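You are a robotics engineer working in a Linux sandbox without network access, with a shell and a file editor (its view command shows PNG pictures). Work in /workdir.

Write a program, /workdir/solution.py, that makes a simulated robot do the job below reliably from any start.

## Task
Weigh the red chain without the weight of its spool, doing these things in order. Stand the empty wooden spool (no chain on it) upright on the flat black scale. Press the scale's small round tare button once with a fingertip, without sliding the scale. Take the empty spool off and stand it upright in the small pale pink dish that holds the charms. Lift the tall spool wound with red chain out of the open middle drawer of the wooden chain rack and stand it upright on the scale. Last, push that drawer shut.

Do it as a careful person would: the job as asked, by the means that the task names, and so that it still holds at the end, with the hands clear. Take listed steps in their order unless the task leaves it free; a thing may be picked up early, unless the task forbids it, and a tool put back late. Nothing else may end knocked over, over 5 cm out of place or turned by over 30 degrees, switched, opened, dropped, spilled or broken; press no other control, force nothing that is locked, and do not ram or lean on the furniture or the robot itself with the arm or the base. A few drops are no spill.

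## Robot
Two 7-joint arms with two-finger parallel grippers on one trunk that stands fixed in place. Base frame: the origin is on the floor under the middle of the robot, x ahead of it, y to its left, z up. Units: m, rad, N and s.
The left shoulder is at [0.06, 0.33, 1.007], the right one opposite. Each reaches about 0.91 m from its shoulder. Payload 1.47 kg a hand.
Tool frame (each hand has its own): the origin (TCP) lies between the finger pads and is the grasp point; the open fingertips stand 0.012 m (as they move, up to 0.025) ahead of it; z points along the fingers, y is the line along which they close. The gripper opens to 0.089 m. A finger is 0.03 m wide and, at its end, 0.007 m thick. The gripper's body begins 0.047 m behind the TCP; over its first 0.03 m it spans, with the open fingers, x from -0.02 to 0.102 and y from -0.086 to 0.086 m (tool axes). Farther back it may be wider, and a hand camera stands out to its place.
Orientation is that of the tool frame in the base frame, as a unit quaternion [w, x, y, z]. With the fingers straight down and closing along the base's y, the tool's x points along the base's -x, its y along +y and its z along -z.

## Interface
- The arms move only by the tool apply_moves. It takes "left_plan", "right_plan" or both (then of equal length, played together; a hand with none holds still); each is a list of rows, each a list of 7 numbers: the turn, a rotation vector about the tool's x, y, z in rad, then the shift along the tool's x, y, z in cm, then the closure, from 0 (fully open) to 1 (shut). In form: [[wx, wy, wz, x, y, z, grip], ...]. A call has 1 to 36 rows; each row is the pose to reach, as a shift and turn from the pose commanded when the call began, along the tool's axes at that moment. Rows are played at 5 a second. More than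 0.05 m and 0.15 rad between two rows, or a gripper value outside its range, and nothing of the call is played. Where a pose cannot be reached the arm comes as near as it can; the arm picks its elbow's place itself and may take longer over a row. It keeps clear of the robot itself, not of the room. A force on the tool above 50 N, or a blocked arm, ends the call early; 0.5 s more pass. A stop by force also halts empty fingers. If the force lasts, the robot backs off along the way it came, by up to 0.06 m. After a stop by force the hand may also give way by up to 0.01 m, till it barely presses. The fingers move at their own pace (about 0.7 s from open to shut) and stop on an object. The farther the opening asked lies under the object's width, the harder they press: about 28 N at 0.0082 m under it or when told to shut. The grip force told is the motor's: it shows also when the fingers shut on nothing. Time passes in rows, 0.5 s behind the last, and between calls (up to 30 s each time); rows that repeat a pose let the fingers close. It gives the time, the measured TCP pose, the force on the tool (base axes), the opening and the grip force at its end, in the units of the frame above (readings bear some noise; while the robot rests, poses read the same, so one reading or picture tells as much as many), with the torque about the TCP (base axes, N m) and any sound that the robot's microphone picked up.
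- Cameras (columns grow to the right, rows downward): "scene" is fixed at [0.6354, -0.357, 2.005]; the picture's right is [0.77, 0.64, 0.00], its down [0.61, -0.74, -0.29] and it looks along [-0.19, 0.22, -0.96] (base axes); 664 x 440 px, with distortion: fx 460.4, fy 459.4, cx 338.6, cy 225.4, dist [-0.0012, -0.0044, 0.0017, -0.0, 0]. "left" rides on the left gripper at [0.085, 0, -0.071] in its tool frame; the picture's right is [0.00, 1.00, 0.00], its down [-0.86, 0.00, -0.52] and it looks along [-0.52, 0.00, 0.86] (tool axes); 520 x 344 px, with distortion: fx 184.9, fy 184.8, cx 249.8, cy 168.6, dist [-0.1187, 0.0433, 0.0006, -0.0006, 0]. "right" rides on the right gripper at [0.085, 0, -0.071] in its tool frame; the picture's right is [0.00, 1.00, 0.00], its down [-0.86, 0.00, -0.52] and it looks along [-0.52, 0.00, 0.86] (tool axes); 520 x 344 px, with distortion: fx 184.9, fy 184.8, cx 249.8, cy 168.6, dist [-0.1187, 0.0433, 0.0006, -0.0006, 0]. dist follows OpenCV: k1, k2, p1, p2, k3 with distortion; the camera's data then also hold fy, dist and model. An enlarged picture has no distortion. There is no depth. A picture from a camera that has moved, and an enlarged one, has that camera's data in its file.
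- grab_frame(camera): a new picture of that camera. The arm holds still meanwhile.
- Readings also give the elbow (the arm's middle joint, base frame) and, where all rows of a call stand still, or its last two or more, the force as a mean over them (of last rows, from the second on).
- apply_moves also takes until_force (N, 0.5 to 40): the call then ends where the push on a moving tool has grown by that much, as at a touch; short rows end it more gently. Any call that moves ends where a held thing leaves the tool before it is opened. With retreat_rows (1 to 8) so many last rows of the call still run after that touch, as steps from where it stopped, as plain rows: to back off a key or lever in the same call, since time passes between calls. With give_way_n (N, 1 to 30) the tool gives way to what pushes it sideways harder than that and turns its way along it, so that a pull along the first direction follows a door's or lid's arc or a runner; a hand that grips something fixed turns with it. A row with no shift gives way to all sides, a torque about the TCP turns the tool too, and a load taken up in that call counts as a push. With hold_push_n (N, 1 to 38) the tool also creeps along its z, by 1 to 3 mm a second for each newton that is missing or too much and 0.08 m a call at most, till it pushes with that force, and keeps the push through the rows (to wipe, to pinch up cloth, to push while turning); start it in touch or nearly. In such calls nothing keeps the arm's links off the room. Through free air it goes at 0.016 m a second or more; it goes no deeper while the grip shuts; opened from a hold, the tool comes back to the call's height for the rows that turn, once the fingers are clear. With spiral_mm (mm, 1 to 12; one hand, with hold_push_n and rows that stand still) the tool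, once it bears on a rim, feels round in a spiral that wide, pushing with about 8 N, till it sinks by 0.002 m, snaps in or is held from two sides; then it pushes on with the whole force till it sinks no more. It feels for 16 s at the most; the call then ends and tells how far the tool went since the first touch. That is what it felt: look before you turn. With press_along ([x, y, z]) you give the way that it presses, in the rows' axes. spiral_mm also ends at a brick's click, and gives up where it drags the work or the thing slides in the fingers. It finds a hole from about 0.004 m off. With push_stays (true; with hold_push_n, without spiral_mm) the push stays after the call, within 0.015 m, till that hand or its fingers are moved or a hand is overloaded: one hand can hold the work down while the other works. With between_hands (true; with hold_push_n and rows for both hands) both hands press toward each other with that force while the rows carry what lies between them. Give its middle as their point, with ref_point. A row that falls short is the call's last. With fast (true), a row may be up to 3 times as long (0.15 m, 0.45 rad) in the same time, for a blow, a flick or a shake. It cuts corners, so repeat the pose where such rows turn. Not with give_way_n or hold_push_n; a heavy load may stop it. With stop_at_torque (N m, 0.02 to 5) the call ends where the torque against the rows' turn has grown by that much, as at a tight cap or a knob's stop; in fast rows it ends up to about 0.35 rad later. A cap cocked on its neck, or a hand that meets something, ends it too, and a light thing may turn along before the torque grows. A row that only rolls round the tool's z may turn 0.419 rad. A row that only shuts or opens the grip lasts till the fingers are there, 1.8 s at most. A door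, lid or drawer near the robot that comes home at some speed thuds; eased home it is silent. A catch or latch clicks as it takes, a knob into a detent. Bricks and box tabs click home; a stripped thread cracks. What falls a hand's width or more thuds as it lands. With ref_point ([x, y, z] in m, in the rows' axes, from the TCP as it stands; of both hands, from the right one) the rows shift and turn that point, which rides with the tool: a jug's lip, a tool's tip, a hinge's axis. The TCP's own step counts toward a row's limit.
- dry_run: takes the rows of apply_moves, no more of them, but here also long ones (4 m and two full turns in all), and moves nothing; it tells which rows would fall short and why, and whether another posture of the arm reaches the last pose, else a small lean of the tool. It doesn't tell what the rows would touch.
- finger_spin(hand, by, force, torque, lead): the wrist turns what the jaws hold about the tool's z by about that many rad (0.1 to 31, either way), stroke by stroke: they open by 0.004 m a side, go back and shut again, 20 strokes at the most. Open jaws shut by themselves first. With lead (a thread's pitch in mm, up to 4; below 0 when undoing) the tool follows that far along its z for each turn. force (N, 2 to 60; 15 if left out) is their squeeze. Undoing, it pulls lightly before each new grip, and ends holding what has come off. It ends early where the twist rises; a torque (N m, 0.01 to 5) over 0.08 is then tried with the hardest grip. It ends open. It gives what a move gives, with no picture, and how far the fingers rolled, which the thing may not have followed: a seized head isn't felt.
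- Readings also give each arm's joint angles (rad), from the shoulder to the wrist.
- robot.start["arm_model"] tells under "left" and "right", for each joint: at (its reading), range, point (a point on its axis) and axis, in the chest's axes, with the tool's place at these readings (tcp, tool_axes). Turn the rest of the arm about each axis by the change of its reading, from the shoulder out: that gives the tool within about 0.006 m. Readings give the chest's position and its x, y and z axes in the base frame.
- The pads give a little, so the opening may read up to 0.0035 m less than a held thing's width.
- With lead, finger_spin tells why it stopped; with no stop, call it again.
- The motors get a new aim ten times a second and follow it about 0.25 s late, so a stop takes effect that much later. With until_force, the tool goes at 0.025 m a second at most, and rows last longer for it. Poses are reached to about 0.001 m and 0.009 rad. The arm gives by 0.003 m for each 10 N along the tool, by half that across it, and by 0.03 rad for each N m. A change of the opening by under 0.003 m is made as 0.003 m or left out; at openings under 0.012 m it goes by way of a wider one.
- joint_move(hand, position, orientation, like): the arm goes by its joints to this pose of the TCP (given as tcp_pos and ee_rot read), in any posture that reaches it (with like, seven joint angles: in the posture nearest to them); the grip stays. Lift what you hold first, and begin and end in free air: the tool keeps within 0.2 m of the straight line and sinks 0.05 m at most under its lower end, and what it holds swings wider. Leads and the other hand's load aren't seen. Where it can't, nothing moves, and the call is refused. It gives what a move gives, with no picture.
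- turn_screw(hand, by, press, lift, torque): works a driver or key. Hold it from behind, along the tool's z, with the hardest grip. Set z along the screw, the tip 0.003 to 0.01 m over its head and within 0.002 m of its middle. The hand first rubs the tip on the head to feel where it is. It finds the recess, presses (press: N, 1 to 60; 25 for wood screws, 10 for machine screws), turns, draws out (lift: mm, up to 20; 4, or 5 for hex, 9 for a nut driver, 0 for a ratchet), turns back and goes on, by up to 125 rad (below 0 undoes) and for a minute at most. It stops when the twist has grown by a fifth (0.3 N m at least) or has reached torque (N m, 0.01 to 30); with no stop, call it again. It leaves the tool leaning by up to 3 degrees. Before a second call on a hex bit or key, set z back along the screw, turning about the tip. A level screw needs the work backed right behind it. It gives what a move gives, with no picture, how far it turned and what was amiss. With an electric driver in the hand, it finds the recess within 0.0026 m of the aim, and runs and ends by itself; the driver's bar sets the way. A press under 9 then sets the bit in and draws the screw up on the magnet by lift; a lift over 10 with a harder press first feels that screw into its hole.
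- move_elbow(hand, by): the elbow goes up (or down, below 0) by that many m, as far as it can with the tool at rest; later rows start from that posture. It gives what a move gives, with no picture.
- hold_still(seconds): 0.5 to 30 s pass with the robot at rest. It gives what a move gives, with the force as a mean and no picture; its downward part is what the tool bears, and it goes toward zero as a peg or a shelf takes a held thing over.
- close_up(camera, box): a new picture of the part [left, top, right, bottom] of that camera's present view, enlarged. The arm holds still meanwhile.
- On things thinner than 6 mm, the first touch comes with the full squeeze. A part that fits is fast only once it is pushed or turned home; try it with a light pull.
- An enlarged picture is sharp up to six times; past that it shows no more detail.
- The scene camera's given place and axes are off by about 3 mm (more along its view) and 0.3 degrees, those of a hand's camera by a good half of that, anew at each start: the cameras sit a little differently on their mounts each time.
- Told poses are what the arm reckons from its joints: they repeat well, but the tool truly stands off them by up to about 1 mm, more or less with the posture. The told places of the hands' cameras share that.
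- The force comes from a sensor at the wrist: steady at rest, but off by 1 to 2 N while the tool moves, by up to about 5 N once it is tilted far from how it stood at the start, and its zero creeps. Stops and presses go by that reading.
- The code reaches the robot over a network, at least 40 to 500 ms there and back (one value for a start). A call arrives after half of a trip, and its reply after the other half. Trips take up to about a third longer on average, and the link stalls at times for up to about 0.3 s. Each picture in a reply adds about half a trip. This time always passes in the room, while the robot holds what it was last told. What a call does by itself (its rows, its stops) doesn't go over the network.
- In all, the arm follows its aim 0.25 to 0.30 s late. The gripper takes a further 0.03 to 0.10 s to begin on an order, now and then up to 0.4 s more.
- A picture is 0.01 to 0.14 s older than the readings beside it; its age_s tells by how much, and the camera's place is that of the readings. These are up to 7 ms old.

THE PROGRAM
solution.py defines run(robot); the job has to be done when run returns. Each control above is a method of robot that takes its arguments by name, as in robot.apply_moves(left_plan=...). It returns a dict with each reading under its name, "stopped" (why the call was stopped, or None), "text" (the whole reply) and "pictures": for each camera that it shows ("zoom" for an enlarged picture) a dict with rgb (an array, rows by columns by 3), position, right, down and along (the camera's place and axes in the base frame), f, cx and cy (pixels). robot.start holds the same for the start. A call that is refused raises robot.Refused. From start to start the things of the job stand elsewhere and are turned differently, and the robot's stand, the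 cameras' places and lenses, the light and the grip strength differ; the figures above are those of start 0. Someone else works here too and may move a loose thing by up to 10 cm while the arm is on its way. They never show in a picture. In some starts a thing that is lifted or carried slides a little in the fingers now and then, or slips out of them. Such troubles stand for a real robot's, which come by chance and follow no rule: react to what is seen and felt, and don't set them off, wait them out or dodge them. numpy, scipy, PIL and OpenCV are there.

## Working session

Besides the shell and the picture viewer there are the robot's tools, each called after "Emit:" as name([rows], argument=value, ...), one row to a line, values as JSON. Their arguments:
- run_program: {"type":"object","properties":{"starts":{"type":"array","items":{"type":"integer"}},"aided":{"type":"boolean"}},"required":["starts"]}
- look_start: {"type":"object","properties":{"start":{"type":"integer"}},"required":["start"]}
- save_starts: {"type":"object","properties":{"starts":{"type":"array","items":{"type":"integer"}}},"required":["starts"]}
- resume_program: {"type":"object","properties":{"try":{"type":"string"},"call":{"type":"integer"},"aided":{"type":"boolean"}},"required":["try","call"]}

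Start 0 reads:
t: 0.0
left_tcp_pos: [0.3127, 0.07, 1.2936]
left_ee_rot: [0.0, 0.0, 1.0, 0.0]
left_wrist_force: [0.0, 0.0, 0.0]
left_moment: [0.0, 0.0, 0.0]
left_width: 0.0887
left_grasp_force: 0.0
left_joint angles: [0.564, -0.089, 0.206, 1.14, 0.023, 2.087, -2.361]
left_elbow: [0.0761, 0.307, 1.3028]
right_tcp_pos: [0.2733, -0.1675, 1.2935]
right_ee_rot: [0.0, 0.0, 1.0, 0.0]
right_wrist_force: [0.0, 0.0, 0.0]
right_moment: [0.0, 0.0, 0.0]
right_width: 0.0887
right_grasp_force: 0.0
right_joint angles: [0.939, -0.396, -0.164, 1.419, -0.073, 2.114, -2.391]
right_elbow: [0.0281, -0.3881, 1.297]
chest position: [0.0, 0.0, 1.0068]
chest axes: [[1.0, -0.0002, 0.0], [0.0002, 1.0, 0.0], [0.0, 0.0, 1.0]]
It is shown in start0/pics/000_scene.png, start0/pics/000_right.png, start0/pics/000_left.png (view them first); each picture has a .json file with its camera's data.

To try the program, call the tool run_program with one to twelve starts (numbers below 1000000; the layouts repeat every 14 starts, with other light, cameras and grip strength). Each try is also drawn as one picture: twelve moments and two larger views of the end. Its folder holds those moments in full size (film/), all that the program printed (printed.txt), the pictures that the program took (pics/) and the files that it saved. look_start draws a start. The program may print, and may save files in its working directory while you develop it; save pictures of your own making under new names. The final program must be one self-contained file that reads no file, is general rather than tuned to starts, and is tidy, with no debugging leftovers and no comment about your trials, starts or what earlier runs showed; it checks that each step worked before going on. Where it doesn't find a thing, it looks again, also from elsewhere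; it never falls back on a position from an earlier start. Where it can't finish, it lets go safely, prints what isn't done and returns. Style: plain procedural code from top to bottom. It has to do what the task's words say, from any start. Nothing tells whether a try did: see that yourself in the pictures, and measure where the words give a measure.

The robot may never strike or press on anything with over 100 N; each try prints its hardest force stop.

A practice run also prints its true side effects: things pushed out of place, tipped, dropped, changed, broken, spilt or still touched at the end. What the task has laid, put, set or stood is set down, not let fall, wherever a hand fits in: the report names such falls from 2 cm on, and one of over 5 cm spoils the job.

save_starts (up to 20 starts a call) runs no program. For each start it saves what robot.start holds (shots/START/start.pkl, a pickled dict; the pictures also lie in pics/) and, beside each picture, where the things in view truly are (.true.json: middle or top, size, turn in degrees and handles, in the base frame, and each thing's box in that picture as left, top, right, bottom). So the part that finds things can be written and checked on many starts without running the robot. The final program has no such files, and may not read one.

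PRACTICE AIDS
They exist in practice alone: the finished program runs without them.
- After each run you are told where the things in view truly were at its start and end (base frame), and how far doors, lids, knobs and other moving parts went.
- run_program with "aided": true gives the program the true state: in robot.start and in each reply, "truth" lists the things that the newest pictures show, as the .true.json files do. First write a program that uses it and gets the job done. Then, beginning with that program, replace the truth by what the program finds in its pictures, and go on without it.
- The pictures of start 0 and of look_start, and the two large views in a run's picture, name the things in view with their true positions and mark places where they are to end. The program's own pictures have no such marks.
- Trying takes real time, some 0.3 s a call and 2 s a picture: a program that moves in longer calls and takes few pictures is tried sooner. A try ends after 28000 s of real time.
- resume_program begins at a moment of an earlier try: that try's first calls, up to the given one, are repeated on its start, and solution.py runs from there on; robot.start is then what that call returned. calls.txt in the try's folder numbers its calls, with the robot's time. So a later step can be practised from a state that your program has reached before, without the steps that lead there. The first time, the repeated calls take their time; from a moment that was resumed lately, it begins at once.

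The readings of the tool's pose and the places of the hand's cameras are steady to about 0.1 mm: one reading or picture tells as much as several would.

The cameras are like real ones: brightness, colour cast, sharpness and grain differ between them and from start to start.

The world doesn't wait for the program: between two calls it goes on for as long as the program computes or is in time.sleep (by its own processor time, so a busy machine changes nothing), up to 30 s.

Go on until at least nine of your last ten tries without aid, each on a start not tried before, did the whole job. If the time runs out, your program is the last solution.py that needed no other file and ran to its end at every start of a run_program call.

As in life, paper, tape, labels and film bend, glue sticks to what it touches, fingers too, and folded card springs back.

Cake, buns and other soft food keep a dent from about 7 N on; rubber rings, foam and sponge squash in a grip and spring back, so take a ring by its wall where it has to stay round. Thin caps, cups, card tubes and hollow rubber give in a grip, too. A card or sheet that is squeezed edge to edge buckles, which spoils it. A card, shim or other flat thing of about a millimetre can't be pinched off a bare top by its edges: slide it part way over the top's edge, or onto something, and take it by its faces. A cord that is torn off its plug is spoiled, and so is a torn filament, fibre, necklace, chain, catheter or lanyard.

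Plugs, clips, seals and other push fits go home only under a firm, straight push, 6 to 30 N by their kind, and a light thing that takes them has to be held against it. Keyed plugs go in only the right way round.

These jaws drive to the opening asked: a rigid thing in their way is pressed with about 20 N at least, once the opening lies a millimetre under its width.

```bash
cd /workdir; ls -laR . | head -50; cat start0/pics/*.json; nproc; free -g; python3 -c "import cv2, scipy, numpy; print(cv2.__version__, scipy.__version__, numpy.__version__)"; pip list 2>/dev/null
```

```text
.:
total 16
drwxr-xr-x  4 agent agent 4096 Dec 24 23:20 .
drwxr-xr-x 22 root  root  4096 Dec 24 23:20 ..
drwxr-xr-x  2 agent agent 4096 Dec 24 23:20 pics
drwxr-xr-x  3 agent agent 4096 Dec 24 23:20 start0

./pics:
total 8
drwxr-xr-x 2 agent agent 4096 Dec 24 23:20 .
drwxr-xr-x 4 agent agent 4096 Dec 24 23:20 ..

./start0:
total 12
drwxr-xr-x 3 agent agent 4096 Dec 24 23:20 .
drwxr-xr-x 4 agent agent 4096 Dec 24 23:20 ..
drwxr-xr-x 2 agent agent 4096 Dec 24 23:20 pics

./start0/pics:
total 852
drwxr-xr-x 2 agent agent   4096 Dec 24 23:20 .
drwxr-xr-x 3 agent agent   4096 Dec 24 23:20 ..
-rw-r--r-- 1 agent agent    273 Jan  1  1970 000_left.json
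-rw-r--r-- 1 agent agent 227955 Jan  1  1970 000_left.png
-rw-r--r-- 1 agent agent    276 Jan  1  1970 000_right.json
-rw-r--r-- 1 agent agent 230769 Jan  1  1970 000_right.png
-rw-r--r-- 1 agent agent    272 Jan  1  1970 000_scene.json
-rw-r--r-- 1 agent agent 386212 Jan  1  1970 000_scene.png
{"position": [0.2286, 0.0692, 1.3635], "right": [0.0008, 1.0, -0.0013], "down": [0.8565, -0.0, 0.5163], "along": [0.5163, -0.0016, -0.8565], "f": 184.9, "cx": 249.8, "cy": 168.6, "fy": 184.8, "dist": [-0.1187, 0.0433, 0.0006, -0.0006, 0], "model": "radial", "age_s": 0.043}{"position": [0.187, -0.1674, 1.3638], "right": [0.0008, 1.0, -0.0002], "down": [0.8562, -0.0006, 0.5167], "along": [0.5167, -0.0005, -0.8562], "f": 184.9, "cx": 249.8, "cy": 168.6, "fy": 184.8, "dist": [-0.1187, 0.0433, 0.0006, -0.0006, 0], "model": "radial", "age_s": 0.025}{"position": [0.6354, -0.357, 2.005], "right": [0.7691, 0.6391, 0.0], "down": [0.6114, -0.7358, -0.2913], "along": [-0.1861, 0.224, -0.9566], "f": 460.4, "cx": 338.6, "cy": 225.4, "fy": 459.4, "dist": [-0.0012, -0.0044, 0.0017, -0.0, 0], "model": "radial", "age_s": 0.089}2
               total        used        free      shared  buff/cache   available
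Mem:               3           0           3           0           0           3
Swap:              0           0           0
4.12.0 1.16.1 2.3.5
```

View /workdir/start0/pics/000_scene.png

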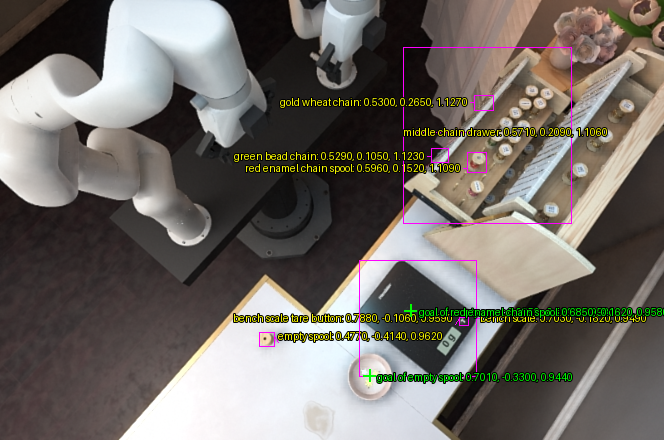

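View /workdir/start0/pics/000_right.png

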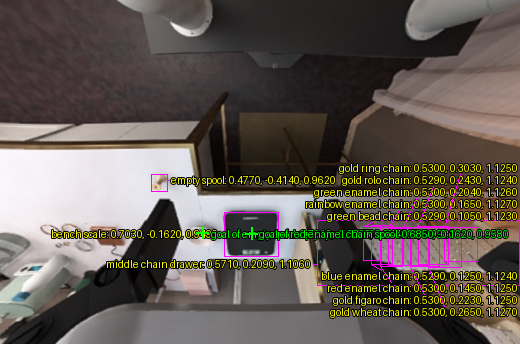

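View /workdir/start0/pics/000_left.png

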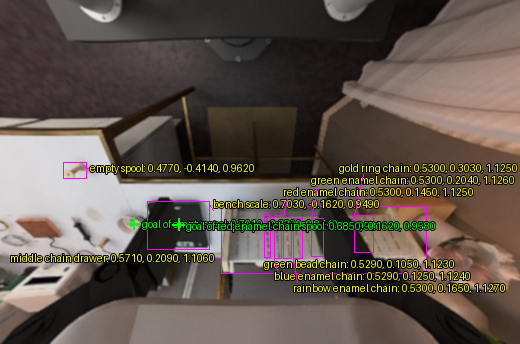

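Emit:
save_starts(starts=[0,1,2,3,4,5,6,7,8,9,10,11,12,13])

```text
shots/0: start.pkl, pics/000_scene.true.json, pics/000_right.true.json, pics/000_left.true.json
shots/1: start.pkl, pics/000_scene.true.json, pics/000_right.true.json, pics/000_left.true.json
shots/2: start.pkl, pics/000_scene.true.json, pics/000_right.true.json, pics/000_left.true.json
shots/3: start.pkl, pics/000_scene.true.json, pics/000_right.true.json, pics/000_left.true.json
shots/4: start.pkl, pics/000_scene.true.json, pics/000_right.true.json, pics/000_left.true.json
shots/5: start.pkl, pics/000_scene.true.json, pics/000_right.true.json, pics/000_left.true.json
shots/6: start.pkl, pics/000_scene.true.json, pics/000_right.true.json, pics/000_left.true.json
shots/7: start.pkl, pics/000_scene.true.json, pics/000_right.true.json, pics/000_left.true.json
shots/8: start.pkl, pics/000_scene.true.json, pics/000_right.true.json, pics/000_left.true.json
shots/9: start.pkl, pics/000_scene.true.json, pics/000_right.true.json, pics/000_left.true.json
shots/10: start.pkl, pics/000_scene.true.json, pics/000_right.true.json, pics/000_left.true.json
shots/11: start.pkl, pics/000_scene.true.json, pics/000_right.true.json, pics/000_left.true.json
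shots/12: start.pkl, pics/000_scene.true.json, pics/000_right.true.json, pics/000_left.true.json
shots/13: start.pkl, pics/000_scene.true.json, pics/000_right.true.json, pics/000_left.true.json
```

```bash
cd /workdir; ls -R shots/0; cat shots/0/pics/000_scene.true.json; echo; python3 -c "
import pickle
d=pickle.load(open('shots/0/start.pkl','rb'))
for k,v in d.items():
    if k=='pictures':
        for c,p in v.items(): print(c,{a:(b.shape if a=='rgb' else b) for a,b in p.items()})
    else: print(k,':',v)
"
```

```text
shots/0:
pics
start.pkl

shots/0/pics:
000_left.json
000_left.png
000_left.true.json
000_right.json
000_right.png
000_right.true.json
000_scene.json
000_scene.png
000_scene.true.json
{"time_s": 0.0, "things": [{"name": "empty spool", "centre": [0.477, -0.414, 0.962], "size": [0.027, 0.027, 0.043], "yaw": -57.0, "tilt": 0, "foot_top_z": [0.94, 0.983], "box": [259, 332, 274, 346]}, {"name": "bench scale pan", "top": [0.685, -0.162, 0.958], "size": [0.146, 0.14], "yaw": 91.0}, {"name": "bench scale tare button", "centre": [0.788, -0.106, 0.959], "handles": [[0.788, -0.106, 0.961]], "moves": "slides", "axis": [0.0, 0.0, -1.0], "now": -0.0, "shut_open": [0.0, 0.002], "box": [459, 317, 468, 325]}, {"name": "charm dish", "top": [0.701, -0.33, 0.944], "size": [0.057, 0.057], "yaw": 63.0}, {"name": "red enamel chain spool", "centre": [0.596, 0.152, 1.109], "size": [0.027, 0.027, 0.059], "yaw": -90.0, "tilt": 0, "foot_top_z": [1.08, 1.138], "box": [467, 152, 486, 172]}, {"name": "middle chain drawer", "centre": [0.571, 0.209, 1.106], "handles": [[0.528, 0.026, 1.146]], "moves": "slides", "axis": [-1.0, 0.0, 0.0], "now": 0.125, "shut_open": [0.0, 0.125], "box": [403, 47, 571, 223]}, {"name": "bench scale", "centre": [0.703, -0.162, 0.949], "size": [0.17, 0.22, 0.018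], "yaw": 91.0, "tilt": 0, "foot_top_z": [0.94, 0.958], "box": [359, 260, 476, 376]}, {"name": "green bead chain", "centre": [0.529, 0.105, 1.123], "corners": [[0.539, 0.106, 1.166], [0.539, 0.106, 1.166], [0.519, 0.105, 1.08], [0.519, 0.105, 1.08]], "top_z": 1.166, "box": [431, 148, 448, 162]}, {"name": "blue enamel chain", "centre": [0.529, 0.125, 1.124], "corners": [[0.54, 0.125, 1.167], [0.519, 0.125, 1.08], [0.519, 0.125, 1.08], [0.54, 0.125, 1.167]], "top_z": 1.167}, {"name": "red enamel chain", "centre": [0.53, 0.145, 1.125], "corners": [[0.54, 0.144, 1.167], [0.52, 0.145, 1.084], [0.52, 0.145, 1.084], [0.54, 0.144, 1.167]], "top_z": 1.167}, {"name": "rainbow enamel chain", "centre": [0.53, 0.165, 1.127], "corners": [[0.54, 0.164, 1.167], [0.52, 0.165, 1.087], [0.52, 0.165, 1.087], [0.54, 0.164, 1.167]], "top_z": 1.167}, {"name": "green enamel chain", "centre": [0.53, 0.204, 1.126], "corners": [[0.539, 0.203, 1.166], [0.52, 0.204, 1.086], [0.52, 0.204, 1.086], [0.539, 0.203, 1.166]], "top_z": 1.166}, {"name": "gold figaro chain", "centre": [0.53, 0.223, 1.125], "corners": [[0.54, 0.222, 1.167], [0.519, 0.223, 1.083], [0.519, 0.223, 1.083], [0.54, 0.222, 1.167]], "top_z": 1.167}, {"name": "gold rolo chain", "centre": [0.529, 0.243, 1.124], "corners": [[0.539, 0.242, 1.165], [0.519, 0.243, 1.083], [0.519, 0.243, 1.083], [0.539, 0.242, 1.165]], "top_z": 1.165}, {"name": "gold wheat chain", "centre": [0.53, 0.265, 1.127], "corners": [[0.54, 0.264, 1.168], [0.52, 0.265, 1.085], [0.52, 0.265, 1.085], [0.54, 0.264, 1.168]], "top_z": 1.168, "box": [474, 95, 493, 110]}, {"name": "gold ring chain", "centre": [0.53, 0.303, 1.125], "corners": [[0.539, 0.303, 1.165], [0.52, 0.304, 1.086], [0.52, 0.304, 1.086], [0.539, 0.303, 1.165]], "top_z": 1.165}]}
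stopped : None
text : t: 0.0
left_tcp_pos: [0.3127, 0.07, 1.2936]
left_ee_rot: [0.0, 0.0, 1.0, 0.0]
left_wrist_force: [0.0, 0.0, 0.0]
left_moment: [0.0, 0.0, 0.0]
left_width: 0.0887
left_grasp_force: 0.0
left_joint angles: [0.564, -0.089, 0.206, 1.14, 0.023, 2.087, -2.361]
left_elbow: [0.0761, 0.307, 1.3028]
right_tcp_pos: [0.2733, -0.1675, 1.2935]
right_ee_rot: [0.0, 0.0, 1.0, 0.0]
right_wrist_force: [0.0, 0.0, 0.0]
right_moment: [0.0, 0.0, 0.0]
right_width: 0.0887
right_grasp_force: 0.0
right_joint angles: [0.939, -0.396, -0.164, 1.419, -0.073, 2.114, -2.391]
right_elbow: [0.0281, -0.3881, 1.297]
chest position: [0.0, 0.0, 1.0068]
chest axes: [[1.0, -0.0002, 0.0], [0.0002, 1.0, 0.0], [0.0, 0.0, 1.0]]
t : 0.0
left_tcp_pos : [0.3127, 0.07, 1.2936]
left_ee_rot : [0.0, 0.0, 1.0, 0.0]
left_wrist_force : [0.0, 0.0, 0.0]
left_moment : [0.0, 0.0, 0.0]
left_width : 0.0887
left_grasp_force : 0.0
left_joint angles : [0.564, -0.089, 0.206, 1.14, 0.023, 2.087, -2.361]
left_elbow : [0.0761, 0.307, 1.3028]
right_tcp_pos : [0.2733, -0.1675, 1.2935]
right_ee_rot : [0.0, 0.0, 1.0, 0.0]
right_wrist_force : [0.0, 0.0, 0.0]
right_moment : [0.0, 0.0, 0.0]
right_width : 0.0887
right_grasp_force : 0.0
right_joint angles : [0.939, -0.396, -0.164, 1.419, -0.073, 2.114, -2.391]
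right_elbow : [0.0281, -0.3881, 1.297]
chest position : [0.0, 0.0, 1.0068]
chest axes : [[1.0, -0.0002, 0.0], [0.0002, 1.0, 0.0], [0.0, 0.0, 1.0]]
scene {'position': array([ 0.6354, -0.357 ,  2.005 ]), 'right': array([0.7691, 0.6391, 0.    ]), 'down': array([ 0.6114, -0.7358, -0.2913]), 'along': array([-0.1861,  0.224 , -0.9566]), 'f': 460.4, 'cx': 338.6, 'cy': 225.4, 'fy': 459.4, 'dist': array([-0.0012, -0.0044,  0.0017, -0.    ,  0.    ]), 'model': 'radial', 'age_s': 0.089, 'rgb': (440, 664, 3)}
right {'position': array([ 0.187 , -0.1674,  1.3638]), 'right': array([ 8.e-04,  1.e+00, -2.e-04]), 'down': array([ 8.562e-01, -6.000e-04,  5.167e-01]), 'along': array([ 5.167e-01, -5.000e-04, -8.562e-01]), 'f': 184.9, 'cx': 249.8, 'cy': 168.6, 'fy': 184.8, 'dist': array([-0.1187,  0.0433,  0.0006, -0.0006,  0.    ]), 'model': 'radial', 'age_s': 0.025, 'rgb': (344, 520, 3)}
left {'position': array([0.2286, 0.0692, 1.3635]), 'right': array([ 8.0e-04,  1.0e+00, -1.3e-03]), 'down': array([ 0.8565, -0.    ,  0.5163]), 'along': array([ 0.5163, -0.0016, -0.8565]), 'f': 184.9, 'cx': 249.8, 'cy': 168.6, 'fy': 184.8, 'dist': array([-0.1187,  0.0433,  0.0006, -0.0006,  0.    ]), 'model': 'radial', 'age_s': 0.043, 'rgb': (344, 520, 3)}
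arm_model : {'left': {'at': [0.56409, -0.08831, 0.20665, 1.1397, 0.02182, 2.08811, -2.36091], 'range': [[-3.05433, 3.05433], [-2.02458, 2.05949], [-3.05433, 3.05433], [-0.05236, 3.15905], [-3.05433, 3.05433], [-1.65806, 3.10669], [-3.05433, 3.05433]], 'point': [[0.06, 0.33, 0.0], [0.06, 0.33, 0.0], [0.0381, 0.3438, 0.2919], [0.0756, 0.3074, 0.2964], [0.2588, 0.1238, 0.5332], [0.2588, 0.1238, 0.5332], [0.3128, 0.0702, 0.4362]], 'axis': [[0.0, 0.0, -1.0], [0.5346, 0.8451, 0.0], [0.0746, -0.0472, -0.9961], [0.6959, 0.7179, 0.0181], [-0.6177, 0.6113, -0.4947], [0.7038, 0.7104, -0.0009], [0.0005, 0.0008, 1.0]], 'slides': [False, False, False, False, False, False, False], 'tcp': [0.3127, 0.0701, 0.2864], 'tool_axes': [[-1.0, -0.0001, 0.0005], [-0.0001, 1.0, -0.0008], [-0.0005, -0.0008, -1.0]]}, 'right': {'at': [0.93969, -0.39654, -0.16389, 1.4186, -0.07348, 2.11307, -2.39093], 'range': [[-3.05433, 3.05433], [-2.02458, 2.05949], [-3.05433, 3.05433], [-0.05236, 3.15905], [-3.05433, 3.05433], [-1.65806, 3.10669], [-3.05433, 3.05433]], 'point': [[0.06, -0.33, 0.0], [0.06, -0.33, 0.0], [-0.0068, -0.4214, 0.2703], [0.0283, -0.3878, 0.2903], [0.2175, -0.2193, 0.5334], [0.2175, -0.2193, 0.5334], [0.2732, -0.1674, 0.4364]], 'axis': [[0.0, 0.0, 1.0], [-0.8073, 0.5901, 0.0], [-0.2279, -0.3118, 0.9224], [-0.7078, 0.7036, 0.063], [0.6264, 0.5838, 0.5165], [-0.6819, 0.7315, 0.0001], [0.0003, 0.0004, -1.0]], 'slides': [False, False, False, False, False, False, False], 'tcp': [0.2732, -0.1674, 0.2866], 'tool_axes': [[-1.0, 0.0004, -0.0003], [0.0004, 1.0, 0.0004], [0.0003, 0.0004, -1.0]]}}
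```

```bash
cd /workdir; mkdir -p tmp; cat > tmp/mont.py <<'E'
import pickle, cv2, numpy as np
ims=[]
for s in range(14):
    d=pickle.load(open(f'shots/{s}/start.pkl','rb'))
    im=d['pictures']['scene']['rgb'][:,:,::-1].copy()
    im=cv2.resize(im,(664,440))
    cv2.putText(im,str(s),(5,25),0,1,(0,255,255),2)
    ims.append(im)
ims+= [np.zeros_like(ims[0])]*4
for k in range(3):
    g=ims[6*k:6*k+6]
    cv2.imwrite(f'tmp/m{k}.png',np.vstack([np.hstack(g[0:3]),np.hstack(g[3:6])]))
E
python3 tmp/mont.py
```

```text
(no output)
```

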